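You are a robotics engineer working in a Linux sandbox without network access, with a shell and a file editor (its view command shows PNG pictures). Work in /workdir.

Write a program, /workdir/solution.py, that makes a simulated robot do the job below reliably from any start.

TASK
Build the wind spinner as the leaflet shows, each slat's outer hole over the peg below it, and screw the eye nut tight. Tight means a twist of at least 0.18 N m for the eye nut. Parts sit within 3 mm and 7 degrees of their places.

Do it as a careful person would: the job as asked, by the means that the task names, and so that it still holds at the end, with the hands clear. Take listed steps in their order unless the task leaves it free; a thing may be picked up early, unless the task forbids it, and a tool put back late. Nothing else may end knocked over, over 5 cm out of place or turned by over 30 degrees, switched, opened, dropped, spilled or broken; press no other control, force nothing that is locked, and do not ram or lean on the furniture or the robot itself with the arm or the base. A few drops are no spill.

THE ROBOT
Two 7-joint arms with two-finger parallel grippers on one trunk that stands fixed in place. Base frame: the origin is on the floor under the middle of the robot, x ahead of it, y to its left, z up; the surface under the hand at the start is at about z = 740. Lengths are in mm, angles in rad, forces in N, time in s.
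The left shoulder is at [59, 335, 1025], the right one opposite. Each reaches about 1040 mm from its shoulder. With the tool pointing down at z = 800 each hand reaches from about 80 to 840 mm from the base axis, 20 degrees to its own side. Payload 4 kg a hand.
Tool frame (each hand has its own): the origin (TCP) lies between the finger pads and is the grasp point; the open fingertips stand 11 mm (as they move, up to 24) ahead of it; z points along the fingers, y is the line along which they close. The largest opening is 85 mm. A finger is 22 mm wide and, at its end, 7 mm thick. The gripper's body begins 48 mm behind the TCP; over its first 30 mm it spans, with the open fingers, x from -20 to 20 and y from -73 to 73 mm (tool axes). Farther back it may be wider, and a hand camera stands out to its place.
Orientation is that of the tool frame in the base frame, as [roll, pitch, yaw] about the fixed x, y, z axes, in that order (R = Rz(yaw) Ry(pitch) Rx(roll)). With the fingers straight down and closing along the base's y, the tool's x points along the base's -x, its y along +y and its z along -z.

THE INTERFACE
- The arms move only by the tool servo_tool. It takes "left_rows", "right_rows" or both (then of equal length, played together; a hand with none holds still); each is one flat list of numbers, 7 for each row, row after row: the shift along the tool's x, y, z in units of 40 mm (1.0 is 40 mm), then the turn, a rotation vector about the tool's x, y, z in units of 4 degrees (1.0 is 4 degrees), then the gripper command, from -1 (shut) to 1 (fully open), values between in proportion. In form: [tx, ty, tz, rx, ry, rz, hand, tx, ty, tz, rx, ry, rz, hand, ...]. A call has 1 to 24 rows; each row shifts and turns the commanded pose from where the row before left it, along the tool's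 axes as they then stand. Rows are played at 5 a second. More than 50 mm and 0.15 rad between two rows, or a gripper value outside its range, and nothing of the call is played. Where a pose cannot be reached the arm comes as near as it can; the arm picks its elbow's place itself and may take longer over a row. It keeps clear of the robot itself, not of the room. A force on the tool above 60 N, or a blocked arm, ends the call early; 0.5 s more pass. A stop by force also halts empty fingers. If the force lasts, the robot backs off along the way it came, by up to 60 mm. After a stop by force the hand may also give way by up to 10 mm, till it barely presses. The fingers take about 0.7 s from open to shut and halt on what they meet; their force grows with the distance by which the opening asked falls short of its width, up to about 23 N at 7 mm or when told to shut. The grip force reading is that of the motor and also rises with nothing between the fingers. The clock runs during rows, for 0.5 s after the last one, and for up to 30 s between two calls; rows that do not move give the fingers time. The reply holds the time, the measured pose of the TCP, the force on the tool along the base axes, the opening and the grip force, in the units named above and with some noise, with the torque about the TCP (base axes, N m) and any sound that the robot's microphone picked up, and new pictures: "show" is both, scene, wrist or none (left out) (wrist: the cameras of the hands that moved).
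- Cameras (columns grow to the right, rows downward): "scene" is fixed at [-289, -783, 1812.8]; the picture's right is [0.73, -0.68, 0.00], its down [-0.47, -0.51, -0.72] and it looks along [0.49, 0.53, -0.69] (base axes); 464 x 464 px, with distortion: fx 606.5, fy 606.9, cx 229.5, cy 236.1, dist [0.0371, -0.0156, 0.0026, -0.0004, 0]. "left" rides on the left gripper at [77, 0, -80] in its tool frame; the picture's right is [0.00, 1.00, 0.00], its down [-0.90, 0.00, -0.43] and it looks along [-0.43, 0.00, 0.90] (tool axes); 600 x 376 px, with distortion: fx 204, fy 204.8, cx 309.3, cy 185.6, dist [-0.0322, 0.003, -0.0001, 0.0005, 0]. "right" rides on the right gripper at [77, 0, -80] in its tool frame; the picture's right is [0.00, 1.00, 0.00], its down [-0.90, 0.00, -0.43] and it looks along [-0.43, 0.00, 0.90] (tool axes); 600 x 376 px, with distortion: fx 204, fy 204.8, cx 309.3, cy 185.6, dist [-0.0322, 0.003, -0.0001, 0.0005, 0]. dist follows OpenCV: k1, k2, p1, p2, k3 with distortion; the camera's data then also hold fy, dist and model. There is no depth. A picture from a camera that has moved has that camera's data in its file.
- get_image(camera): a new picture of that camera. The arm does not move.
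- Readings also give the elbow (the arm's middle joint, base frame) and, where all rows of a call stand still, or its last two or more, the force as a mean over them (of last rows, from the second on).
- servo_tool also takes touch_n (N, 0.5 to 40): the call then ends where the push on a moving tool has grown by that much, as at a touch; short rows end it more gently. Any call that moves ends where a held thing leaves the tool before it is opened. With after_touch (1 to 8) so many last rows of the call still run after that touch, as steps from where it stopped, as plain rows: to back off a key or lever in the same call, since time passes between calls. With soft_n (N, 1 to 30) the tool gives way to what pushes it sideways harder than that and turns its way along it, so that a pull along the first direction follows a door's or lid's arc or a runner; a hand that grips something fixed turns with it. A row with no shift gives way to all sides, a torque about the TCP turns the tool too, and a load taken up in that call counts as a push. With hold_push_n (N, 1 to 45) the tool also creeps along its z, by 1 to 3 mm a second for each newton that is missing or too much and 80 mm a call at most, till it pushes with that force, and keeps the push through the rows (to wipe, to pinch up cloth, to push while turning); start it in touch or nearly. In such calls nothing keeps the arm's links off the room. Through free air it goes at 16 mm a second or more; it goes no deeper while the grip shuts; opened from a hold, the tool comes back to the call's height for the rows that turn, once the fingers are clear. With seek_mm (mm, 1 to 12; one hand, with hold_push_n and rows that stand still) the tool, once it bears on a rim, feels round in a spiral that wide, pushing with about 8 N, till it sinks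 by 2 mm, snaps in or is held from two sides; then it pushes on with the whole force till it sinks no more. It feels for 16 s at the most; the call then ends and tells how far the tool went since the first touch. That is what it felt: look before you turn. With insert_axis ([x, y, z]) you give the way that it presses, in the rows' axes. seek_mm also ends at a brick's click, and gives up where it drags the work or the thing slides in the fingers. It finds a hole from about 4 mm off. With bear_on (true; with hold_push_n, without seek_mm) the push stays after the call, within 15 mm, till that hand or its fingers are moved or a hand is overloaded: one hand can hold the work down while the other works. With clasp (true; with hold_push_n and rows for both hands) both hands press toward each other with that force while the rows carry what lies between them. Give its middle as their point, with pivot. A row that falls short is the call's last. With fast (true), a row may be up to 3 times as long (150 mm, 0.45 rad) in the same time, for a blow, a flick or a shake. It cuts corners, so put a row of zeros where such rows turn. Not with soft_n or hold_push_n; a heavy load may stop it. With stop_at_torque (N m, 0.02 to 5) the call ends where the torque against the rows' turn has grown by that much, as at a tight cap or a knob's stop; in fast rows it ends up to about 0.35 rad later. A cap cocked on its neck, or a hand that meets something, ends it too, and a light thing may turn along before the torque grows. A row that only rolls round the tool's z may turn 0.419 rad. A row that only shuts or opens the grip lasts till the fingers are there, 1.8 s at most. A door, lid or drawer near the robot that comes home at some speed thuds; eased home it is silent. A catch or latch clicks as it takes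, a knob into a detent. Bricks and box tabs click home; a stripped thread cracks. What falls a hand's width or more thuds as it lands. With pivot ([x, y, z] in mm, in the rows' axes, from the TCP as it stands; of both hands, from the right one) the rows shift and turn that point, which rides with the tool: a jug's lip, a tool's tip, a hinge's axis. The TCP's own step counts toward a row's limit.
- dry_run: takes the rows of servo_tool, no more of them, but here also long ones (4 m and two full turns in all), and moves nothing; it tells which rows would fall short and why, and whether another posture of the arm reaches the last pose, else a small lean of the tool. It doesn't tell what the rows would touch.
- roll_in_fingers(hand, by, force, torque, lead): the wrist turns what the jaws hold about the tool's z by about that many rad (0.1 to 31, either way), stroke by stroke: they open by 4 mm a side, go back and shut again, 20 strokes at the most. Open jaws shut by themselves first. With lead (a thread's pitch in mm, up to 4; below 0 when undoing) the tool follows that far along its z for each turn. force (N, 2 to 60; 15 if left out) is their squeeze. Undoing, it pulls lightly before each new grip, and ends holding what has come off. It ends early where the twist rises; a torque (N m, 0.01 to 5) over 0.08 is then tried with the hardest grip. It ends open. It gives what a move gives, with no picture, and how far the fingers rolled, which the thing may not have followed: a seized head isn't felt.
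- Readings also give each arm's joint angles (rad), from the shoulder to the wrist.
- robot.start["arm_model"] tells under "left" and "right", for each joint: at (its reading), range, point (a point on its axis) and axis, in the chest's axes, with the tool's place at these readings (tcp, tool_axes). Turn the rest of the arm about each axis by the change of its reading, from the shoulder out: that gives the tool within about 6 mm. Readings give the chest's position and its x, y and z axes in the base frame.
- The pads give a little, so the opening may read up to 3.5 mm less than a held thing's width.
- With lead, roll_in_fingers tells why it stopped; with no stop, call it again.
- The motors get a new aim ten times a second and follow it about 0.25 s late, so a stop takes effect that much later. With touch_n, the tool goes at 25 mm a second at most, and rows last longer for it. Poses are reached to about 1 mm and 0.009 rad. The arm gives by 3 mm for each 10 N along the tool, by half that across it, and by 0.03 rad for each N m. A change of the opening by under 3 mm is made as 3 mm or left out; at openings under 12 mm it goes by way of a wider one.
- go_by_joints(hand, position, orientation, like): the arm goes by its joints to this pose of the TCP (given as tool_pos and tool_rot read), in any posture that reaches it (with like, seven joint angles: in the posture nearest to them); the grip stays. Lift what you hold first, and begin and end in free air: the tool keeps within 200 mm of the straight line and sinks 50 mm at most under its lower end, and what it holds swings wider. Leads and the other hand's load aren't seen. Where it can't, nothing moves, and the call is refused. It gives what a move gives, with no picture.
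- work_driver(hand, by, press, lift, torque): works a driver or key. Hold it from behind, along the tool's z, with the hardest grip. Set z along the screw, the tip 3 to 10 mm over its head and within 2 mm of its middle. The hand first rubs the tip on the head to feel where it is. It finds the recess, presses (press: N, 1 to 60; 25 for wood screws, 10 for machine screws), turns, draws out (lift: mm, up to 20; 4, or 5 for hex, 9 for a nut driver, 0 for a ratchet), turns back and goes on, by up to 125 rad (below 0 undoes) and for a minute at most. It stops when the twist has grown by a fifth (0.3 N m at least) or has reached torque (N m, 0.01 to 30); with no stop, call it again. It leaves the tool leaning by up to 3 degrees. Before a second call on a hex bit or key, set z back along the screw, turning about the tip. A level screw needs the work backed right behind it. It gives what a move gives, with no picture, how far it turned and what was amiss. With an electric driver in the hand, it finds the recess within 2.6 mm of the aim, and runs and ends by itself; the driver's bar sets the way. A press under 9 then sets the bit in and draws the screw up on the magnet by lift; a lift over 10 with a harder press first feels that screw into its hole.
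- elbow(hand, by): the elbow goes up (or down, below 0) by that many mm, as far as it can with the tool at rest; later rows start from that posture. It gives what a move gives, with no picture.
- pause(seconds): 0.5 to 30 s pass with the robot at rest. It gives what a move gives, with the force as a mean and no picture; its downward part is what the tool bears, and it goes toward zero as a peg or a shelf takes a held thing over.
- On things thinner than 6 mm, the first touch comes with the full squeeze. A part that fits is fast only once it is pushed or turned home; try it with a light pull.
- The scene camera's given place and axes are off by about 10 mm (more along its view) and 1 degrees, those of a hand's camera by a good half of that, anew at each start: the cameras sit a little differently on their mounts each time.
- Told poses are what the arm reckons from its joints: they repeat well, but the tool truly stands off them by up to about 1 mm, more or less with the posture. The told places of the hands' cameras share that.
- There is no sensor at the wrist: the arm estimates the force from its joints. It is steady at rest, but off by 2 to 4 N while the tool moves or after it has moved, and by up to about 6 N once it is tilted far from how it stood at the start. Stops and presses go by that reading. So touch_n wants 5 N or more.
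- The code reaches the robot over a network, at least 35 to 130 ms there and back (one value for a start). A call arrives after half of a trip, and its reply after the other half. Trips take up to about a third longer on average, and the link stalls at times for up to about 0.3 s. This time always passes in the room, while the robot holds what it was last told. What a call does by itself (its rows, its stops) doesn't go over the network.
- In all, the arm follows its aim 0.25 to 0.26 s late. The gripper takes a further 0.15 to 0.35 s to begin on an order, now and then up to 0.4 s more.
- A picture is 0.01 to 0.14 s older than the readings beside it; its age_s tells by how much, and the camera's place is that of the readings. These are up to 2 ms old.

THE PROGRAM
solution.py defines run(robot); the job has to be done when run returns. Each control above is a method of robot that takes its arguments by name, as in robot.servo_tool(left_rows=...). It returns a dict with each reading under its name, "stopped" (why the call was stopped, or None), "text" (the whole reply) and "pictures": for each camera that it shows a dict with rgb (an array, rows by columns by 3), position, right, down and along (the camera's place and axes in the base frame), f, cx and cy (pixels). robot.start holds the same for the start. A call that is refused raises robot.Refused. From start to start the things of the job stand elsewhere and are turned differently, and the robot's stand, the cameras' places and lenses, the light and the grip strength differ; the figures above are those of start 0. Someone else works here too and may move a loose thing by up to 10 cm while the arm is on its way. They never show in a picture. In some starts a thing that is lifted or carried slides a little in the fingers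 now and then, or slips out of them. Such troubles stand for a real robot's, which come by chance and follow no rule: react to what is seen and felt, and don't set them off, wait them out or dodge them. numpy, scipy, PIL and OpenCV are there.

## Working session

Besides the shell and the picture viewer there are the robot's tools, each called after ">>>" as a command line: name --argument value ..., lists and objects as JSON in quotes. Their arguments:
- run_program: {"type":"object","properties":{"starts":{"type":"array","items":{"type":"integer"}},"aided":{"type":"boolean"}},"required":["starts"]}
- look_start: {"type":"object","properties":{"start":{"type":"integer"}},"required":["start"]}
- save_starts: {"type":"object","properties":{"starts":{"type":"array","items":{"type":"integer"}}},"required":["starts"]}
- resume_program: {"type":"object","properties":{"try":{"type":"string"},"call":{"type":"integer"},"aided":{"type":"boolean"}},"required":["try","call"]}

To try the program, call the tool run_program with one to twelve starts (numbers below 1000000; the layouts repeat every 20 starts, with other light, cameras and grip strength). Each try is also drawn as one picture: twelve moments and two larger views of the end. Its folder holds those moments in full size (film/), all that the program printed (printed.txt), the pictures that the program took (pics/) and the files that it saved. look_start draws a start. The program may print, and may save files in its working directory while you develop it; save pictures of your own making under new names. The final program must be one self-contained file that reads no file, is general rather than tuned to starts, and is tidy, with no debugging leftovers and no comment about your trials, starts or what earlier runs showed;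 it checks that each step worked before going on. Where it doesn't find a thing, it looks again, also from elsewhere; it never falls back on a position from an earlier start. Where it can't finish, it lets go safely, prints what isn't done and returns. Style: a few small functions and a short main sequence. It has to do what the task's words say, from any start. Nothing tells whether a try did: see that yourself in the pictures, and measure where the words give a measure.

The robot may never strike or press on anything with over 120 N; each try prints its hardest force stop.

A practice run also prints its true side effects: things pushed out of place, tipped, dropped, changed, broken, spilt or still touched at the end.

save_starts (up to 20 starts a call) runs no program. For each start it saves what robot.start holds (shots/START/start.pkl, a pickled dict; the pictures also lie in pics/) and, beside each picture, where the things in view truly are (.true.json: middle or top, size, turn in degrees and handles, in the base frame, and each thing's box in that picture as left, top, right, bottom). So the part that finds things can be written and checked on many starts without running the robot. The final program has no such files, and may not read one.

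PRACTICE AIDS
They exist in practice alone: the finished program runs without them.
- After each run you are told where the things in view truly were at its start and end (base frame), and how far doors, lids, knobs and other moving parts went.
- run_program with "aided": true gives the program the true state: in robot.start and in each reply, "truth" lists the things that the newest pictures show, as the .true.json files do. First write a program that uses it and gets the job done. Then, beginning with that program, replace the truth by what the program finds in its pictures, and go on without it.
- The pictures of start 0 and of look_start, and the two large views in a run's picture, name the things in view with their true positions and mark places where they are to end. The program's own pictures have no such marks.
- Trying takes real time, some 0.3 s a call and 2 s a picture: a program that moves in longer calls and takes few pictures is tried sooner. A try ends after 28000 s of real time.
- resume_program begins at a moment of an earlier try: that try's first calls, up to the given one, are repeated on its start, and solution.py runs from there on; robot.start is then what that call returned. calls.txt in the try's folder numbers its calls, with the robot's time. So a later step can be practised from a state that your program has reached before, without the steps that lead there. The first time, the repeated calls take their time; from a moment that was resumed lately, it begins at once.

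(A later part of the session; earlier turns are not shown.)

>>> run_program --starts '[42,45,56,50]'

```text
start 42: the program ran to its end; ended at 2848 s after 1241 calls; force stops 0; side effects: none; picture: runs/030_start42/film.png
truly, at the start (base frame, mm): spinner rod middle [430.0, -29.0, 845.0], turned 142.0 degrees; blue slat middle [456.0, 395.0, 747.0], turned -178.0 degrees; green slat middle [361.0, -248.0, 765.0], turned 145.0 degrees; yellow slat middle [426.0, 220.0, 765.0], turned -90.0 degrees; orange slat middle [546.0, -346.0, 765.0], turned -99.0 degrees; red slat middle [614.0, 380.0, 764.0], turned 94.0 degrees; red slat middle [442.0, -292.0, 765.0], turned -90.0 degrees; orange slat middle [354.0, 256.0, 765.0], turned -84.0 degrees; yellow slat middle [606.0, -280.0, 765.0], turned 90.0 degrees; green slat middle [546.0, 210.0, 765.0], turned -90.0 degrees; blue slat middle [486.0, -270.0, 765.0], turned -90.0 degrees; pine bead middle [606.0, 170.0, 764.0], turned -90.0 degrees; eye nut middle [568.0, 62.0, 764.0], turned 10.0 degrees; grey work board middle [486.0, -30.0, 747.0], turned -90.0 degrees; wind spinner leaflet middle [748.0, -30.0, 873.0], turned -90.0 degrees
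truly, at the end (base frame, mm): spinner rod middle [504.0, -25.0, 845.0], turned 121.0 degrees; blue slat middle [504.0, -25.0, 904.0], turned 122.0 degrees; green slat middle [504.0, -25.0, 800.0], turned -38.0 degrees; yellow slat middle [504.0, -26.0, 813.0], turned 162.0 degrees; orange slat middle [504.0, -25.0, 865.0], turned -118.0 degrees; red slat middle [504.0, -25.0, 852.0], turned 42.0 degrees; red slat middle [504.0, -26.0, 839.0], turned -158.0 degrees; orange slat middle [504.0, -26.0, 826.0], turned 2.0 degrees; yellow slat middle [504.0, -25.0, 878.0], turned 81.0 degrees; green slat middle [504.0, -25.0, 891.0], turned -78.0 degrees; blue slat middle [504.0, -25.0, 787.0], turned 121.0 degrees; pine bead middle [504.0, -25.0, 916.0], turned -149.0 degrees; eye nut middle [504.0, -25.0, 947.0], turned -157.0 degrees
09 -0.07] op6.7 gf28.2 
[1150 2673s r3387]       borne 0.18
[1154 2678s r3411]   stopped: servo_tool stopped in row 3 (right hand): the torque grew by the amount asked; the commanded pose is now the measured one
[1155 2681s r3415]    twist 25 20 0.45 -> 12 0.13 r p[479.9 -28.6 975.8] F[  1.2   0.4 -10. ] M[-0.23 -0.01  0.19] op6.7 gf28.0 
[1156 2682s r3418]       borne -0.12
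[1161 2690s r3450]    twist 25 20 0.45 -> 24 0.36 r p[481.  -31.7 960.5] F[-1.1 -0.7  1.8] M[-0.33  0.13  0.  ] op7.2 gf27.3 
[1162 2691s r3453]       borne 0.44
[1163 2692s r3453]       borne 0.44
Trying again: the nut is not down on the bead.
[1198 2777s r3489]    see nut [  1.23  -3.54  -0.99  -0.16   1.13 -55.61] 0.72
[1198 2777s r3489]    inspect True NOT STACKED
[1198 2777s r3489]    follow True rod moved [2.13 3.22] rod-top [ 0. -0.] turn 0.0
[1198 2777s r3489] survey 1 of 1 foot [482.69 -30.14 754.87] h87.2 t0.0 ['nut [481.92 -30.2  923.89] h73.3 t1.1']
[1198 2777s r3489] == step 11 nut
[1206 2794s r3517]   stopped: servo_tool stopped in row 3 (right hand): the torque grew by the amount asked; the commanded pose is now the measured one
[1207 2797s r3520]    twist 128 20 0.3 -> 14 -0.12 r p[486.5 -29.5 974.5] F[ -1.2  -1.6 -12.2] M[-0.18 -0.02 -0.01] op6.7 gf28.1 
[1208 2798s r3523]       borne -0.01
[1213 2804s r3550]   stopped: servo_tool stopped in row 4 (right hand): the torque grew by the amount asked; the commanded pose is now the measured one
[1214 2806s r3554]    twist 25 20 0.45 -> 18 0.14 r p[485.9 -26.9 976.2] F[ -1.9   2.  -10.1] M[-0.31 -0.38 -0.12] op6.7 gf27.5 
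[1215 2808s r3557]       borne 0.12
[1219 2813s r3582]   stopped: servo_tool stopped in row 3 (right hand): the torque grew by the amount asked; the commanded pose is now the measured one
[1220 2815s r3586]    twist 99 20 0.3 -> 15 -0.11 r p[490.6 -28.6 976.1] F[-0.2  2.  -9.9] M[-0.28 -0.2  -0.05] op6.7 gf27.8 
[1221 2816s r3590]       borne 0.0
[1226 2823s r3616]    twist 25 20 0.45 -> 25 0.01 r p[479.6 -26.9 952.8] F[-1.  -2.5 -0.1] M[ 0.08 -0.43  0.04] op6.7 gf27.5 
[1227 2825s r3620]       borne -0.01
[1231 2830s r3640]   stopped: servo_tool stopped in row 3 (right hand): the held thing left the tool; the commanded pose is now the measured one
[1232 2831s r3644]    twist 64 20 0.3 -> 19 0.03 r p[478.3 -28.9 944.4] F[-1.8  0.7 -0.8] M[-0.07 -0.25  0.07] op0.0 gf21.0 
[1233 2833s r3649]       borne 0.04
Trying again: the fingers did not close on the nut part.
Stopped: too much went wrong. Not done: nut.

start 45: the program ran to its end; ended at 2194 s after 936 calls; force stops 0; side effects: none; picture: runs/030_start45/film.png
truly, at the start (base frame, mm): spinner rod middle [516.0, -80.0, 845.0], turned -90.0 degrees; blue slat middle [636.0, 246.0, 765.0], turned -123.0 degrees; green slat middle [378.0, -300.0, 765.0], turned 97.0 degrees; yellow slat middle [561.0, 338.0, 750.0], turned -178.0 degrees; orange slat middle [546.0, -350.0, 765.0], turned -90.0 degrees; red slat middle [426.0, 139.0, 765.0], turned 91.0 degrees; red slat middle [426.0, -340.0, 765.0], turned -90.0 degrees; orange slat middle [366.0, 190.0, 765.0], turned -90.0 degrees; yellow slat middle [606.0, -330.0, 765.0], turned 90.0 degrees; green slat middle [545.0, 203.0, 765.0], turned -111.0 degrees; blue slat middle [486.0, -320.0, 765.0], turned -90.0 degrees; pine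 bead middle [606.0, 120.0, 764.0], turned -90.0 degrees; eye nut middle [421.0, -45.0, 764.0], turned -32.0 degrees; grey work board middle [486.0, -80.0, 747.0], turned -90.0 degrees; wind spinner leaflet middle [748.0, -80.0, 873.0], turned -90.0 degrees
truly, at the end (base frame, mm): spinner rod middle [528.0, -84.0, 845.0], turned 155.0 degrees; blue slat middle [528.0, -83.0, 904.0], turned 154.0 degrees; green slat middle [528.0, -84.0, 800.0], turned -5.0 degrees; yellow slat middle [528.0, -83.0, 878.0], turned 115.0 degrees; orange slat middle [528.0, -84.0, 826.0], turned 35.0 degrees; red slat middle [528.0, -83.0, 839.0], turned -125.0 degrees; red slat middle [528.0, -83.0, 852.0], turned 75.0 degrees; orange slat middle [528.0, -83.0, 865.0], turned -85.0 degrees; yellow slat middle [528.0, -84.0, 813.0], turned -165.0 degrees; green slat middle [528.0, -83.0, 891.0], turned -45.0 degrees; blue slat middle [528.0, -84.0, 787.0], turned 155.0 degrees; pine bead middle [528.0, -84.0, 916.0], turned -93.0 degrees; eye nut middle [528.0, -84.0, 947.0], turned -74.0 degrees
2.2 
[822 1933s r2947]       borne -0.15
[826 1938s r2983]   stopped: servo_tool stopped in row 4 (right hand): the torque grew by the amount asked; the commanded pose is now the measured one
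[827 1941s r2989]    twist 25 20 0.45 -> 19 0.08 r p[521.3 -79.1 974.3] F[  0.7   0.1 -11.6] M[-0.11  0.57  0.1 ] op6.8 gf21.3 
[828 1943s r2993]       borne -0.07
[833 1949s r3023]   stopped: servo_tool stopped in row 2 (right hand): the torque grew by the amount asked; the commanded pose is now the measured one
[834 1951s r3029]    twist 58 20 0.3 -> 1 0.1 r p[517.  -76.1 977.2] F[ -0.4   0.5 -11.6] M[-0.09  0.32  0.  ] op6.8 gf21.7 
[835 1952s r3031]       borne -0.1
[840 1960s r3075]    twist 25 20 0.45 -> 24 0.49 r p[518.3 -78.5 961.2] F[-0.7 -0.2 -0.5] M[-0.34  0.1   0.22] op7.2 gf21.8 
[841 1962s r3078]       borne 0.45
[842 1962s r3079]       borne 0.45
Trying again: the nut is not down on the bead.
[877 2053s r3118]    inspect False NOT STACKED
[877 2053s r3118]    follow True rod moved [ 8.96 -1.69] rod-top [-0. -0.] turn -0.0
[877 2053s r3120] survey 1 of 1 foot [520.95 -82.9  754.14] h89.7 t0.0 ['nut [ 495.23 -127.68  818.51] h-132.4 t144.8']
[877 2053s r3120] == step 11 nut
Trying again: no hand can get at the nut part.
[909 2147s r3160]    see nut [-0.08 -0.13 -0.66 -0.7   0.67 20.34] 0.79
[909 2147s r3160]    inspect True NOT STACKED
[909 2147s r3160]    follow True rod moved [ 0.15 -0.02] rod-top [0. 0.] turn -0.0
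[909 2147s r3160] survey 1 of 1 foot [521.1  -82.92 754.14] h89.7 t0.0 []
[909 2147s r3160] == step 11 nut
[917 2164s r3194]   stopped: servo_tool stopped in row 2 (right hand): the torque grew by the amount asked; the commanded pose is now the measured one
[918 2167s r3199]    twist 180 20 0.3 -> 3 -0.11 r p[525.9 -80.8 978. ] F[ -0.7   1.1 -12.4] M[-0.07  0.09 -0.13] op6.8 gf21.7 
[919 2168s r3202]       borne -0.13
[923 2173s r3235]   stopped: servo_tool stopped in row 4 (right hand): the torque grew by the amount asked; the commanded pose is now the measured one
[924 2176s r3241]    twist 25 20 0.45 -> 15 0.07 r p[527.5 -80.2 977.5] F[  0.1  -1.2 -11.6] M[ 0.08 -0.06  0.  ] op6.8 gf21.5 
[925 2177s r3244]       borne -0.12
[930 2185s r3285]    twist 25 20 0.45 -> 24 0.5 r p[526.8 -80.6 961.2] F[ 0.8 -1.6  1.4] M[0.12 0.45 0.25] op7.2 gf22.0 
[931 2186s r3288]       borne 0.38
[932 2187s r3289]       borne 0.37
[935 2191s r3290]    see nut [ -2.69  -0.14  -0.09   0.13   0.51 -22.46] 0.88
The wind spinner is built and its eye nut is tight.

start 56: the program ran to its end; ended at 4467 s after 1408 calls; force stops 0; side effects: none; picture: runs/030_start56/film.png
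truly, at the start (base frame, mm): spinner rod middle [476.0, 130.0, 845.0], turned 43.0 degrees; blue slat middle [658.0, 405.0, 762.0], turned -179.0 degrees; green slat middle [372.0, -176.0, 765.0], turned 84.0 degrees; yellow slat middle [634.0, 497.0, 757.0], turned 146.0 degrees; orange slat middle [546.0, -200.0, 765.0], turned -90.0 degrees; red slat middle [505.0, 338.0, 765.0], turned -109.0 degrees; red slat middle [426.0, -190.0, 765.0], turned -90.0 degrees; orange slat middle [366.0, 340.0, 765.0], turned -90.0 degrees; yellow slat middle [606.0, -180.0, 765.0], turned 90.0 degrees; green slat middle [642.0, 324.0, 765.0], turned -5.0 degrees; blue slat middle [486.0, -170.0, 765.0], turned -90.0 degrees; pine bead middle [606.0, 270.0, 764.0], turned -90.0 degrees; eye nut middle [535.0, 21.0, 764.0], turned -53.0 degrees; grey work board middle [486.0, 70.0, 747.0], turned -90.0 degrees; wind spinner leaflet middle [748.0, 70.0, 873.0], turned -90.0 degrees
truly, at the end (base frame, mm): spinner rod middle [476.0, 130.0, 845.0], turned 43.0 degrees; blue slat middle [658.0, 405.0, 762.0], turned -180.0 degrees; green slat middle [372.0, -176.0, 765.0], turned 84.0 degrees; yellow slat middle [634.0, 497.0, 757.0], turned 146.0 degrees; orange slat middle [546.0, -200.0, 765.0], turned -90.0 degrees; red slat middle [445.0, 272.0, 765.0], turned -135.0 degrees; red slat middle [426.0, -190.0, 765.0], turned -90.0 degrees; orange slat middle [476.0, 131.0, 826.0], turned -77.0 degrees; yellow slat middle [476.0, 130.0, 813.0], turned 83.0 degrees; green slat middle [476.0, 130.0, 800.0], turned -117.0 degrees; blue slat middle [476.0, 130.0, 787.0], turned 43.0 degrees; pine bead middle [606.0, 270.0, 764.0], turned -90.0 degrees; eye nut middle [536.0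, -48.0, 777.0], turned 180.0 degrees
 r2028]    follow True rod moved [0.03 0.02] rod-top [-0.09 -0.29] turn -0.0
[1222 3862s r2033] survey 8 of 8 foot [474.44 134.07 753.09] h-137.2 t0.0 ['yellow [632.83 498.49 759.65] h146.6 t145.2', 'blue [653.08 406.6  752.09] h0.8 t18.1']
[1222 3862s r2033] == step 4 red
[1222 3862s r2033]   pick red [444.12 272.97 753.09] h44.9 t0.0 left lean 20 w28 op44 r9.7
[1232 3901s r2050]   picked True hover fix [-1.29 -0.37  0.57 -0.04  0.2  -0.17] l p[467.7 296.7 990. ] F[-0.6  2.8  1.3] M[-0.26  0.06 -0.15] op28.1 gf37.8 
Trying again: the hand cannot bring the part to the rod.
[1233 3902s r2051]   lay down
[1242 3916s r2061]   laid red [444.41 272.42 753.09] h45.0 t0.0
[1273 4002s r2094]    inspect False NOT STACKED
[1273 4002s r2094]    follow True rod moved [ 0.03 -0.05] rod-top [-0.14 -0.25] turn 0.0
[1304 4135s r2155]    inspect False NOT STACKED
[1304 4135s r2155]    follow True rod moved [-0.07 -0.03] rod-top [-0.13 -0.39] turn -0.0
[1304 4135s r2160] survey 8 of 8 foot [474.44 134.1  753.09] h-137.2 t0.0 ['yellow [632.44 498.33 760.04] h146.6 t145.1', 'blue [652.79 406.57 752.29] h0.8 t18.1']
[1304 4135s r2160] == step 4 red
[1304 4135s r2160]   pick red [444.96 273.71 753.09] h45.1 t0.0 left lean 20 w28 op44 r9.7
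[1314 4172s r2177]   picked True hover fix [-1.13 -0.16  0.55  0.02  0.23 -0.16] l p[468.3 296.8 990.1] F[0.9 1.7 2.3] M[-0.07  0.2  -0.12] op28.1 gf37.9 
Trying again: the hand cannot bring the part to the rod.
[1315 4173s r2178]   lay down
[1324 4188s r2189]   laid red [444.19 272.32 753.09] h44.7 t0.0
[1355 4273s r2224]    inspect False NOT STACKED
[1355 4273s r2224]    follow True rod moved [-0.11  0.1 ] rod-top [-0.18 -0.15] turn 0.0
[1387 4407s r2276]    inspect False NOT STACKED
[1387 4407s r2276]    follow True rod moved [0.03 0.02] rod-top [-0.13 -0.26] turn -0.0
[1387 4407s r2281] survey 8 of 8 foot [474.36 134.09 753.09] h-137.2 t0.0 ['yellow [632.75 498.5  759.57] h146.5 t145.2', 'blue [653.19 406.63 751.91] h0.7 t18.0']
[1387 4407s r2281] == step 4 red
[1387 4407s r2281]   pick red [444.58 273.24 753.09] h44.8 t0.0 left lean 20 w28 op44 r9.7
[1397 4444s r2297]   picked True hover fix [-0.77 -0.22  0.58  0.01  0.31 -0.17] l p[468.6 296.9 990. ] F[0.5 3.3 2. ] M[-0.42  0.02 -0.2 ] op28.1 gf38.2 
Trying again: the hand cannot bring the part to the rod.
[1398 4445s r2298]   lay down
[1407 4460s r2309]   laid red [443.27 271.99 753.09] h45.1 t0.0
Stopped: too much went wrong. Not done: red, red, orange, yellow, green, blue, bead, nut.

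start 50: the program ran to its end; ended at 1583 s after 667 calls; force stops 0; side effects: none; picture: runs/030_start50/film.png
truly, at the start (base frame, mm): spinner rod middle [397.0, 34.0, 845.0], turned 28.0 degrees; blue slat middle [613.0, 463.0, 750.0], turned -85.0 degrees; green slat middle [301.0, -283.0, 765.0], turned 74.0 degrees; yellow slat middle [376.0, 320.0, 765.0], turned -90.0 degrees; orange slat middle [496.0, -200.0, 765.0], turned -90.0 degrees; red slat middle [469.0, 474.0, 765.0], turned 153.0 degrees; red slat middle [376.0, -190.0, 765.0], turned -90.0 degrees; orange slat middle [316.0, 340.0, 765.0], turned -90.0 degrees; yellow slat middle [556.0, -180.0, 765.0], turned 90.0 degrees; green slat middle [551.0, 350.0, 765.0], turned -120.0 degrees; blue slat middle [442.0, -210.0, 765.0], turned 104.0 degrees; pine bead middle [556.0, 270.0, 764.0], turned -90.0 degrees; eye nut middle [509.0, -21.0, 764.0], turned 122.0 degrees; grey work board middle [436.0, 70.0, 747.0], turned -90.0 degrees; wind spinner leaflet middle [698.0, 70.0, 873.0], turned -90.0 degrees
truly, at the end (base frame, mm): spinner rod middle [397.0, 30.0, 845.0], turned 23.0 degrees; blue slat middle [397.0, 30.0, 904.0], turned 23.0 degrees; green slat middle [397.0, 30.0, 800.0], turned -136.0 degrees; yellow slat middle [397.0, 30.0, 878.0], turned -16.0 degrees; orange slat middle [397.0, 30.0, 826.0], turned -96.0 degrees; red slat middle [397.0, 30.0, 852.0], turned -56.0 degrees; red slat middle [397.0, 31.0, 839.0], turned 104.0 degrees; orange slat middle [398.0, 30.0, 865.0], turned 144.0 degrees; yellow slat middle [398.0, 30.0, 813.0], turned 64.0 degrees; green slat middle [397.0, 30.0, 891.0], turned -176.0 degrees; blue slat middle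 [397.0, 30.0, 787.0], turned 24.0 degrees; pine bead middle [397.0, 31.0, 916.0], turned -41.0 degrees; eye nut middle [397.0, 30.0, 947.0], turned -109.0 degrees
 0.03 l p[397.   33.7 965.7] F[ 0.6 -1.   0.3] M[ 0.07 -0.08  0.01] op6.9 gf29.6 
[580 1381s r1319]       borne -0.01
[585 1388s r1371]    twist 45 16 0.3 -> 45 0.07 l p[397.6  34.9 965.5] F[1.7 0.9 0.2] M[0.   0.07 0.05] op6.9 gf29.6 
[586 1389s r1377]       borne 0.03
[591 1405s r1455]    twist 166 16 0.3 -> 166 0.06 l p[396.5  34.  964.9] F[ 1.6 -1.  -0.2] M[ 0.05 -0.05  0.13] op6.9 gf29.5 
[592 1406s r1461]       borne -0.1
[598 1423s r1543]    twist 178 18 0.3 -> 179 0.13 l p[396.4  33.5 964.5] F[-0.8 -1.4 -0.5] M[-0.18 -0.02  0.08] op6.9 gf30.2 
[599 1424s r1549]       borne -0.01
[604 1440s r1630]    twist 180 20 0.3 -> 180 0.18 l p[396.6  33.7 963.9] F[-0.9 -1.8  0.1] M[ 0.02 -0.16  0.08] op6.9 gf29.7 
[605 1442s r1637]       borne 0.16
[610 1454s r1688]    twist 25 20 0.45 -> 25 0.0 l p[397.8  35.1 963.7] F[-0.4 -1.2 -2.2] M[-0.01  0.05  0.03] op6.9 gf29.7 
[611 1455s r1696]       borne -0.14
[616 1466s r1765]    twist 160 20 0.3 -> 160 0.21 l p[396.5  33.5 963.4] F[ 1.1 -1.1  0.4] M[ 0.09 -0.17  0.15] op6.9 gf29.7 
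[617 1467s r1772]       borne 0.15
[622 1483s r1852]    twist 179 20 0.3 -> 179 0.01 l p[396.5  34.  962.9] F[ 0.4 -2.  -0.2] M[-0.06  0.03  0.  ] op6.9 gf29.9 
[623 1484s r1857]       borne -0.11
[629 1502s r1936]    twist 180 20 0.3 -> 180 0.18 l p[396.1  33.5 962.4] F[ 1.6 -0.9  0.6] M[0.01 0.07 0.09] op6.9 gf29.5 
[630 1503s r1942]       borne 0.08
[635 1519s r2018]    twist 180 20 0.3 -> 180 0.2 l p[396.3  33.6 962.1] F[ 1.7 -2.2  2.7] M[0.13 0.05 0.2 ] op6.9 gf30.0 
[636 1520s r2025]       borne 0.19
[641 1532s r2072]    twist 25 20 0.45 -> 25 0.1 l p[397.5  35.4 961.8] F[ 1.4 -1.5 -0.1] M[0.05 0.   0.15] op6.9 gf29.6 
[642 1534s r2078]       borne 0.14
[648 1545s r2160]    twist 160 20 0.3 -> 161 0.06 l p[396.8  33.7 961.3] F[ 1.6 -0.1 -0.8] M[-0.02  0.03  0.04] op6.9 gf29.7 
[649 1547s r2166]       borne 0.0
[653 1556s r2244]   stopped: servo_tool stopped in row 20 (left hand): the torque grew by the amount asked; the commanded pose is now the measured one
[654 1563s r2249]    twist 179 20 0.3 -> 145 0.2 l p[397.5  33.3 973.1] F[ -0.6   0.8 -10.7] M[-0.02 -0.08  0.13] op6.9 gf29.8 
[655 1565s r2255]       borne 0.1
[661 1574s r2298]    twist 25 20 0.45 -> 24 0.5 l p[398.1  32.3 961. ] F[-0.2 -1.4  0.5] M[ 0.23 -0.12  0.14] op7.2 gf29.6 
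[662 1575s r2304]       borne 0.54
[663 1576s r2304]       borne 0.54
[666 1579s r2306]    see nut [ 1.68  1.66 -2.9   0.36  0.67  3.2 ] 0.89
The wind spinner is built and its eye nut is tight.
```

```bash
cd /workdir; cat > lg.sh <<'EOF'
#!/bin/bash
# brief log of a run
grep -v -e ' look ' -e 'as was asked; the comman' -e 'borne' -e 'twist' -e 'follow True' -e 'set down; calls 2' -e 'probe \[-\?0\. \+-\?0\.\]' -e '\]  *see ' -e 'picked True' runs/$1*/printed.txt | sed 's/F\[.*//; s/ r[0-9]*\]/]/' | cut -c1-${2:-170}
EOF
chmod +x lg.sh; ./lg.sh 030_start42 | head -150
```

```text
[30 78s] survey 12 of 12 foot [430.08 -29.36 754.87] h-38.3 t0.0 ['red [614.01 378.48 752.32] h-86.1 t8.9', 'blue [455.92 391.71 755.52] h1.7 t157.9', 'nut [564.61  82.78
[30 78s] == step 0 blue
[30 78s]   pick blue [ 485.89 -270.31  754.87] h90.0 t0.0 right lean 0 w80 op85 r8.2
[40 111s]   lay down
[48 128s]   laid blue [ 486.63 -150.18  754.88] h0.3 t0.0
[48 128s] == step 0 blue
[48 128s]   pick blue [ 486.63 -150.18  754.88] h0.3 t0.0 right lean 30 w28 op44 r9.2
[68 165s]    set down; calls 3 height -0.4 r p[441.7 -38.6 804.6] 
[73 170s] == step 1 green
[73 170s]   pick green [ 361.16 -248.41  754.87] h-35.3 t0.0 right lean 30 w28 op44 r9.4
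[90 199s]    on rod; probe [ 0. -0.] r p[415.7 -25.3 953.6] 
[93 208s]    set down; calls 3 height -0.1 r p[415.5 -24.8 817.9] 
[98 213s] == step 2 yellow
[98 213s]   pick yellow [426.07 220.01 754.87] h90.0 t0.0 left lean 30 w28 op44 r9.1
[119 254s]    set down; calls 3 height -0.2 l p[416.6 -29.6 830.4] 
[124 260s] == step 3 orange
[124 260s]   pick orange [354.12 255.82 754.87] h96.0 t0.0 left lean 30 w28 op44 r9.4
[143 298s]    on rod; probe [ 0. -0.] l p[416.7 -34.4 954.3] 
[146 305s]    set down; calls 3 height -0.3 l p[417.2 -34.4 843.9] 
[151 311s] == step 4 red
[151 311s]   pick red [ 442.04 -292.4   754.87] h90.0 t0.0 right lean 30 w28 op44 r9.7
[172 361s]    set down; calls 3 height -0.4 r p[419.1 -39.7 861. ] 
[177 367s] == step 5 red
[177 367s]   pick red [614.01 378.48 752.32] h-86.1 t8.9 left lean 30 w28 op44 r9.7
[199 405s]    set down; calls 3 height -0.9 l p[423.6 -41.3 868.3] 
[204 410s] == step 6 orange
[204 410s]   pick orange [ 546.04 -346.03  754.87] h80.9 t0.0 right lean 30 w28 op44 r9.8
[223 451s]    set down; calls 3 height -0.9 r p[428.2 -44.2 882.5] 
[228 457s] == step 7 yellow
[228 457s]   pick yellow [ 606.01 -280.23  754.87] h-89.9 t0.0 right lean 20 w28 op44 r9.8
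Trying again: the fingers did not close on the yellow part.
[269 557s]    inspect False NOT STACKED
[269 557s] survey 5 of 5 foot [429.73 -30.8  754.87] h-37.8 t0.0 ['yellow [ 573.18 -195.19  754.57] h-90.6 t14.2', 'blue [455.96 391.7  755.88] h1.9 t157.5', 'nut [564.4 
[269 557s] == step 7 yellow
[269 557s]   pick yellow [ 573.18 -195.19  754.57] h-90.6 t14.2 right lean 12 w28 op44 r8.6
[278 588s]   stopped: servo_tool stopped in row 4 (right hand): the held thing left the tool; the commanded pose is now the measured one
[278 588s]   TEXT ['heard: thud']
Trying again: the part has slipped in the fingers.
[311 672s]    inspect False NOT STACKED
[311 672s] survey 5 of 5 foot [429.74 -30.98 754.87] h-37.9 t0.0 ['blue [455.99 391.91 755.13] h1.9 t157.9', 'nut [564.59  82.79 768.  ] h9.2 t104.0']
[311 672s] == step 7 yellow
[311 672s]   pick yellow [ 566.94 -195.58  754.87] h-95.3 t0.0 right lean 0 w28 op44 r9.7
[329 707s]    set down; calls 3 height -0.3 r p[430.2 -31.7 893.9] 
[334 712s] == step 8 green
[334 712s]   pick green [545.7  210.12 754.87] h90.0 t0.0 left lean 0 w28 op44 r9.6
[359 766s] == step 9 blue
[359 766s]   pick blue [455.99 391.91 755.13] h1.9 t157.9 left lean 140 w80 op85 r5.4
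[370 793s]   hand over
[371 793s]   stopped: servo_tool stopped in row 1 (left hand): the held thing left the tool; the commanded pose is now the measured one
[371 793s]   TEXT ['heard: thud']
Trying again: the part has slipped in the fingers.
[403 873s]    inspect False NOT STACKED
[435 1003s]    inspect False NOT STACKED
[435 1003s] survey 3 of 3 foot [429.59 -29.89 754.87] h-37.8 t0.0 ['blue [427.1  611.33 756.61] h-177.8 t158.3', 'nut [564.96  82.03 767.21] h10.3 t107.4']
[435 1003s] == step 9 blue
[435 1003s]   pick blue [427.1  611.33 756.61] h-177.8 t158.3 left lean 140 w80 op85 r5.8
[445 1041s]   hand over
[457 1069s]   handed over r p[ 463.7   87.2 1024.4] 
[459 1074s]   lay down
[469 1094s]   laid blue [ 447.44 -228.9   754.88] h-134.6 t0.0
[469 1094s] == step 9 blue
[469 1094s]   pick blue [ 447.44 -228.9   754.88] h-134.6 t0.0 right lean 0 w28 op44 r9.8
[486 1121s]    on rod; probe [ 0. -0.] r p[432.4 -30.9 952.3] 
[493 1129s] == step 10 bead
[493 1129s]   pick bead [605.86 170.11 754.87] h0.0 t0.0 left lean 0 w30 op46 r9.5
[512 1165s]    set down; calls 3 height -0.9 l p[425.9 -28.2 932.8] 
[517 1170s] == step 11 nut
[517 1170s]   pick nut [564.96  82.03 767.21] h10.3 t107.4 left lean 110 w23.5 op39.5 r6.0
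[526 1186s]   hand over
[538 1207s]   handed over r p[ 465.1   75.7 1038.5] 
[540 1212s]   lay down
[551 1237s]   laid nut [ 445.76 -231.26  754.88] h-131.1 t0.0
[551 1237s] == step 11 nut
[551 1237s]   pick nut [ 445.76 -231.26  754.88] h-131.1 t0.0 right lean 0 w6.4 op22.4 r10.0
[578 1283s]    inspect True NOT STACKED
[579 1288s] == step 11 nut
[648 1475s]   stopped: servo_tool stopped in row 22 (right hand): the torque grew by the amount asked; the commanded pose is now the measured one
[661 1504s]   stopped: servo_tool stopped in row 11 (right hand): the torque grew by the amount asked; the commanded pose is now the measured one
[668 1515s]   stopped: servo_tool stopped in row 3 (right hand): the torque grew by the amount asked; the commanded pose is now the measured one
[675 1525s]   stopped: servo_tool stopped in row 4 (right hand): the torque grew by the amount asked; the commanded pose is now the measured one
[681 1534s]   stopped: servo_tool stopped in row 3 (right hand): the torque grew by the amount asked; the commanded pose is now the measured one
Trying again: the fingers did not close on the nut part.
[731 1646s]    inspect False NOT STACKED
[731 1646s]    follow False rod moved [0. 0.] rod-top [ 0. -0.] turn 0.0
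[731 1646s] survey 1 of 1 foot [446.7  -37.34 754.87] h-99.1 t0.0 ['nut [662.62 127.89 763.17] h-92.8 t139.7']
[731 1646s] == step 11 nut
Trying again: no hand can get at the nut part.
[763 1742s]    inspect True NOT STACKED
[763 1742s] survey 1 of 1 foot [446.54 -37.28 754.87] h-99.1 t0.0 []
[763 1742s] == step 11 nut
[771 1764s]   stopped: servo_tool stopped in row 3 (right hand): the torque grew by the amount asked; the commanded pose is now the measured one
[778 1774s]   stopped: servo_tool stopped in row 3 (right hand): the torque grew by the amount asked; the commanded pose is now the measured one
[784 1782s]   stopped: servo_tool stopped in row 4 (right hand): the torque grew by the amount asked; the commanded pose is now the measured one
[790 1791s]   stopped: servo_tool stopped in row 3 (right hand): the torque grew by the amount asked; the commanded pose is now the measured one
Trying again: the nut is not down on the bead.
[834 1889s]    inspect False NOT STACKED
[834 1889s] survey 1 of 1 foot [448.88 -43.82 754.87] h-99.1 t0.0 ['nut [403.65 -75.22 811.32] h-159.7 t124.2']
[834 1889s] == step 11 nut
Trying again: no hand can get at the nut part.
[866 1982s]    inspect True NOT STACKED
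[866 1982s] survey 1 of 1 foot [448.89 -43.83 754.87] h-99.1 t0.0 []
[866 1982s] == step 11 nut
[874 2001s]   stopped: servo_tool stopped in row 3 (right hand): the torque grew by the amount asked; the commanded pose is now the measured one
[881 2010s]   stopped: servo_tool stopped in row 3 (right hand): the torque grew by the amount asked; the commanded pose is now the measured one
Trying again: the nut is not down on the bead.
[925 2109s]    inspect False NOT STACKED
[925 2109s]    follow False rod moved [0. 0.] rod-top [0. 0.] turn 0.0
[925 2109s] survey 1 of 1 foot [460.23 -31.97 754.87] h132.3 t0.0 ['nut [ 666.87 -178.93  787.46] h33.4 t127.0']
[925 2109s] == step 11 nut
Trying again: no hand can get at the nut part.
[957 2208s]    inspect True NOT STACKED
[957 2208s] survey 1 of 1 foot [460.39 -31.51 754.87] h132.3 t0.0 ['nut [460.15 -30.86 923.37] h-144.9 t2.2']
[957 2208s] == step 11 nut
[965 2224s]   stopped: servo_tool stopped in row 3 (right hand): the torque grew by the amount asked; the commanded pose is now the measured one
[971 2232s]   stopped: servo_tool stopped in row 4 (right hand): the torque grew by the amount asked; the commanded pose is now the measured one
Trying again: the nut is not down on the bead.
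[1010 2326s]    inspect False NOT STACKED
[1010 2326s]    follow False rod moved [0. 0.] rod-top [0. 0.] turn 0.0
[1010 2326s] survey 1 of 1 foot [474.98 -26.04 754.87] h87.2 t0.0 ['nut [ 666.81 -178.76  786.33] h34.6 t126.3']
[1010 2326s] == step 11 nut
Trying again: no hand can get at the nut part.
[1042 2425s]    inspect True NOT STACKED
[1042 2425s] survey 1 of 1 foot [475.22 -26.08 754.87] h87.2 t0.0 ['nut [474.84 -25.55 923.66] h169.8 t1.7']
[1042 2425s] == step 11 nut
[1050 2443s]   stopped: servo_tool stopped in row 3 (right hand): the torque grew by the amount asked; the commanded pose is now the measured one
[1056 2451s]   stopped: servo_tool stopped in row 3 (right hand): the torque grew by the amount asked; the commanded pose is now the measured one
[1063 2461s]   stopped: servo_tool stopped in row 3 (right hand): the torque grew by the amount asked; the commanded pose is now the measured one
Trying again: the nut is not down on the bead.
[1108 2559s]    inspect False NOT STACKED
[1108 2559s] survey 1 of 1 foot [480.57 -33.09 754.87] h87.2 t0.0 ['nut [ 673.07 -112.43  785.46] h16.7 t103.9']
[1108 2559s] == step 11 nut
Trying again: no hand can get at the nut part.
[1140 2655s]    inspect True NOT STACKED
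[1140 2655s] survey 1 of 1 foot [480.55 -33.36 754.87] h87.2 t0.0 []
[1140 2655s] == step 11 nut
[1148 2670s]   stopped: servo_tool stopped in row 2 (right hand): the torque grew by the amount asked; the commanded pose is now the measured one
[1154 2678s]   stopped: servo_tool stopped in row 3 (right hand): the torque grew by the amount asked; the commanded pose is now the measured one
Trying again: the nut is not down on the bead.
[1198 2777s]    inspect True NOT STACKED
[1198 2777s] survey 1 of 1 foot [482.69 -30.14 754.87] h87.2 t0.0 ['nut [481.92 -30.2  923.89] h73.3 t1.1']
[1198 2777s] == step 11 nut
[1206 2794s]   stopped: servo_tool stopped in row 3 (right hand): the torque grew by the amount asked; the commanded pose is now the measured one
[1213 2804s]   stopped: servo_tool stopped in row 4 (right hand): the torque grew by the amount asked; the commanded pose is now the measured one
[1219 2813s]   stopped: servo_tool stopped in row 3 (right hand): the torque grew by the amount asked; the commanded pose is now the measured one
[1231 2830s]   stopped: servo_tool stopped in row 3 (right hand): the held thing left the tool; the commanded pose is now the measured one
Trying again: the fingers did not close on the nut part.
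Stopped: too much went wrong. Not done: nut.
```

```bash
cd /workdir; awk '$1>=229 && $1<=239 || $1>=270 && $1<=281 || $1>=362 && $1<=372' runs/030_start42/trace.txt | sed 's/ q\[.*\] / /' | cut -c1-200; grep -e '^\[2[3-9][0-9] ' -e '^\[37[0-9] ' runs/030_start42/printed.txt | cut -c1-220; ls runs/030_start42/pics | sed -n '30,70p' | tr '\n' ' '
```

```text
229 459.5 go_by r n0  p[ 606.  -314.8  990.2] r[-179.9   20.   -89.8] F[-2.4  1.1 -1.5] M[-0.3  -0.27 -0.11] op85.1 gf0.0 
230 460.9 servo r n4  p[ 605.7 -314.8  849. ] r[-179.9   20.1  -89.8] F[-1.2 -0.6 -0.2] M[-0.13 -0.21 -0.11] op85.1 gf0.0 
231 461.6 servo r n1  p[ 605.6 -314.7  849.1] r[-179.9   19.9  -89.8] F[-0.7 -0.2 -0.9] M[-0.16 -0.15 -0.08] op85.1 gf0.0 
232 463.0 servo r n1  p[ 605.6 -314.7  849.2] r[-179.9   19.9  -89.8] F[-0.6 -0.3 -0.9] M[-0.13 -0.15 -0.07] op43.5 gf0.0 
233 463.8 servo r n1  p[ 605.6 -301.4  811.6] r[-179.9   19.9  -89.8] F[-2.4  0.6  0. ] M[-0.24 -0.17 -0.28] op44.0 gf0.1 
234 465.8 servo r n7 {'touch_n': 9} p[ 604.9 -290.2  782.8] r[-179.9   20.   -89.8] F[ 0.2 -2.3  0.9] M[-0.01 -0.02 -0.06] op43.5 gf0.2 
235 467.3 servo r n1  p[ 605.  -290.5  783.1] r[-179.9   20.   -89.8] F[ 0.2 -2.3  1. ] M[ 0.   -0.02 -0.06] op0.0 gf22.4 
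236 468.7 servo r n1  p[ 605.  -290.6  783.1] r[-179.9   20.   -89.8] F[ 0.1 -2.2  1. ] M[-0.02 -0.02 -0.06] op38.1 gf0.0 
237 469.7 servo l n2  p[ 379.8  520.2 1129.9] r[-179.9    0.1  -60.2] F[ 0.6  0.5 -1. ] M[-0.05  0.31  0.02] op85.1 gf0.1 
238 470.6 servo r n2  p[ 605.2 -315.2  849.3] r[-179.8   19.9  -89.8] F[ 0.   1.1 -1.1] M[-0.24  0.11 -0.1 ] op38.1 gf0.1 
239 472.0 servo r n4  p[ 605.  -315.4  999. ] r[-179.8   19.8  -89.8] F[-1.   0.2 -2.7] M[-0.17 -0.18 -0.06] op38.1 gf0.0 
270 578.2 go_by r n0  p[ 568.2 -196.9  990. ] r[177.8  -0.8  89.1] F[-1.6 -0.3 -0.7] M[ 0.03 -0.26 -0.03] op84.8 gf0.0 
271 579.7 servo r n4  p[ 568.  -196.2  854.5] r[177.8  -0.8  89.2] F[0.7 0.5 0.4] M[-0.33  0.07 -0.04] op84.8 gf0.1 
272 580.5 servo r n1  p[ 568.2 -196.2  854.4] r[177.8  -0.9  89.2] F[0.9 0.1 0.5] M[-0.27  0.09 -0.03] op84.8 gf0.1 
273 582.0 servo r n1  p[ 568.2 -196.2  854.5] r[177.8  -0.9  89.2] F[0.9 0.  0.5] M[-0.27  0.1   0.  ] op44.5 gf0.0 
274 582.7 servo r n1  p[ 569.8 -194.5  815. ] r[178.3  -0.6  88.7] F[-0.9  0.7  0.8] M[-0.13 -0.19  0.1 ] op44.5 gf0.1 
275 584.7 servo r n7 {'touch_n': 9} p[ 570.5 -194.7  784.7] r[178.3  -0.6  88.7] F[1.5 0.6 1.1] M[-0.31  0.13  0.21] op44.5 gf0.1 
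276 586.4 servo r n1  p[ 570.6 -194.7  784.9] r[178.3  -0.6  88.7] F[1.8 1.  0.3] M[-0.36  0.15  0.2 ] op28.0 gf28.1 
277 588.5 servo r n1 {'touch_n': 15} p[ 570.2 -194.2  824.8] r[178.3  -0.6  88.7] F[ 1.3  1.2 -3.2] M[-0.25  0.09 -0.06] op28.0 gf28.4 
278 589.9 servo r n4  p[ 568.4 -195.2  989.4] r[177.9  -0.8  88.7] F[-1.1  2.4 -1.4] M[-0.45 -0.22 -0.09] op0.0 gf21.5 stopped in row 4 (right hand): the held thing left the tool; the commanded pose i
279 590.7 servo r n1  p[ 568.7 -195.1  989.4] r[178.   -0.7  88.7] F[-1.9  3.  -1.5] M[-0.53 -0.39 -0.07] op0.0 gf20.7 
280 591.9 servo l n2  p[ 380.5  519.9 1130.5] r[180.    0.1 -59.8] F[ 2.5  1.  -2.2] M[-0.22  0.48 -0.05] op85.1 gf0.0 
281 592.9 servo r n2  p[ 566.  -196.4 1059.7] r[177.9  -0.8  88.7] F[-1.2  0.9 -2.5] M[-0.3  -0.12 -0.22] op0.0 gf21.7 
362 782.1 servo l n1  p[454.9 418.1 989.5] r[180.  -17.9 -88. ] F[-0.4  1.5 -0.3] M[-0.18  0.1   0.23] op84.8 gf0.1 
363 783.5 servo l n4  p[455.  418.5 823.7] r[179.9 -18.  -88.1] F[-0.6  0.3  0.5] M[-0.1   0.08  0.25] op84.8 gf0.0 
364 784.2 servo l n1  p[454.9 418.7 824.1] r[180.  -17.8 -88. ] F[-0.6  0.9 -0.2] M[-0.14  0.13  0.24] op84.8 gf0.1 
365 785.0 servo l n1  p[455.  418.7 824.2] r[180.  -17.8 -88. ] F[-0.9  0.9 -0.4] M[-0.14  0.08  0.25] op84.8 gf0.1 
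366 785.8 servo l n1  p[455.3 406.2 786.3] r[179.9 -17.9 -88. ] F[ 0.9  1.  -2. ] M[-0.21  0.3   0.17] op84.8 gf0.0 
367 787.6 servo l n6 {'touch_n': 9} p[455.3 397.  757.4] r[180.  -17.9 -88. ] F[-0.1  2.1 -0.6] M[-0.37  0.16  0.25] op84.8 gf0.0 
368 789.2 servo l n1  p[455.4 397.3 758.2] r[180.  -17.9 -88. ] F[ 0.3  1.5 -1.2] M[-0.36  0.2   0.18] op80.0 gf28.0 
369 791.4 servo l n1 {'touch_n': 15} p[455.3 397.5 798.1] r[180.  -17.9 -88.1] F[-1.6  2.   0.8] M[-0.34 -0.07  0.03] op80.0 gf27.9 
370 793.0 servo l n5  p[454.9 418.5 990.5] r[180.  -17.9 -88. ] F[-1.1  0.7 -1.2] M[-0.26 -0.07  0.28] op79.5 gf0.0 
371 793.4 servo l n1  p[454.8 418.7 990.6] r[180.  -17.9 -88. ] F[-1.2  0.6 -0.7] M[-0.24 -0.09  0.26] op67.5 gf1.9 stopped in row 1 (left hand): the held thing left the tool; the commanded pose is no
372 794.7 servo l n2  p[ 454.1  440.4 1057.6] r[-179.9  -17.9  -88. ] F[0.5 1.8 0.8] M[-0.3   0.13  0.14] op0.0 gf22.5 
[269 557s r480]    inspect False NOT STACKED
[269 557s r481]    follow True rod moved [ 0.67 -0.07] rod-top [-0.1  -0.16] turn -0.0
[269 557s r487] survey 5 of 5 foot [429.73 -30.8  754.87] h-37.8 t0.0 ['yellow [ 573.18 -195.19  754.57] h-90.6 t14.2', 'blue [455.96 391.7  755.88] h1.9 t157.5', 'nut [564.4   82.69 768.41] h9.7 t105.9']
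[269 557s r487] == step 7 yellow
[269 557s r489]   pick yellow [ 573.18 -195.19  754.57] h-90.6 t14.2 right lean 12 w28 op44 r8.6
[278 588s r508]   stopped: servo_tool stopped in row 4 (right hand): the held thing left the tool; the commanded pose is now the measured one
[278 588s r508]   TEXT ['heard: thud']
[278 590s r508]   picked True hover fix [-1.1   0.27  0.4  -0.23 -0.31 -0.54] r p[ 568.4 -195.2  989.4] F[-1.1  2.4 -1.4] M[-0.45 -0.22 -0.09] op0.0 gf21.5 stopped in row 4 (right hand): the held thing left the tool; the
[370 793s r691]   picked True hover fix [-0.23 -0.45 -0.07 -0.14 -0.    0.18] l p[454.9 418.5 990.5] F[-1.1  0.7 -1.2] M[-0.26 -0.07  0.28] op79.5 gf0.0 
[370 793s r691]   hand over
[371 793s r692]   stopped: servo_tool stopped in row 1 (left hand): the held thing left the tool; the commanded pose is now the measured one
[371 793s r692]   TEXT ['heard: thud']
034_right.png 036_right.json 036_right.png 039_right.json 039_right.png 043_right.json 043_right.png 051_right.json 051_right.png 061_right.json 061_right.png 066_right.json 066_right.png 078_right.json 078_right.png 080_right.json 080_right.png 090_right.json 090_right.png 095_right.json 095_right.png 1000_left.json 1000_left.png 1002_left.json 1002_left.png 1004_left.json 1004_left.png 1006_left.json 1006_left.png 1009_right.json 1009_right.png 1011_right.json 1011_right.png 1013_right.json 1013_right.png 1015_right.json 1015_right.png 1017_right.json 1017_right.png 1019_right.json 1019_right.png 
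```

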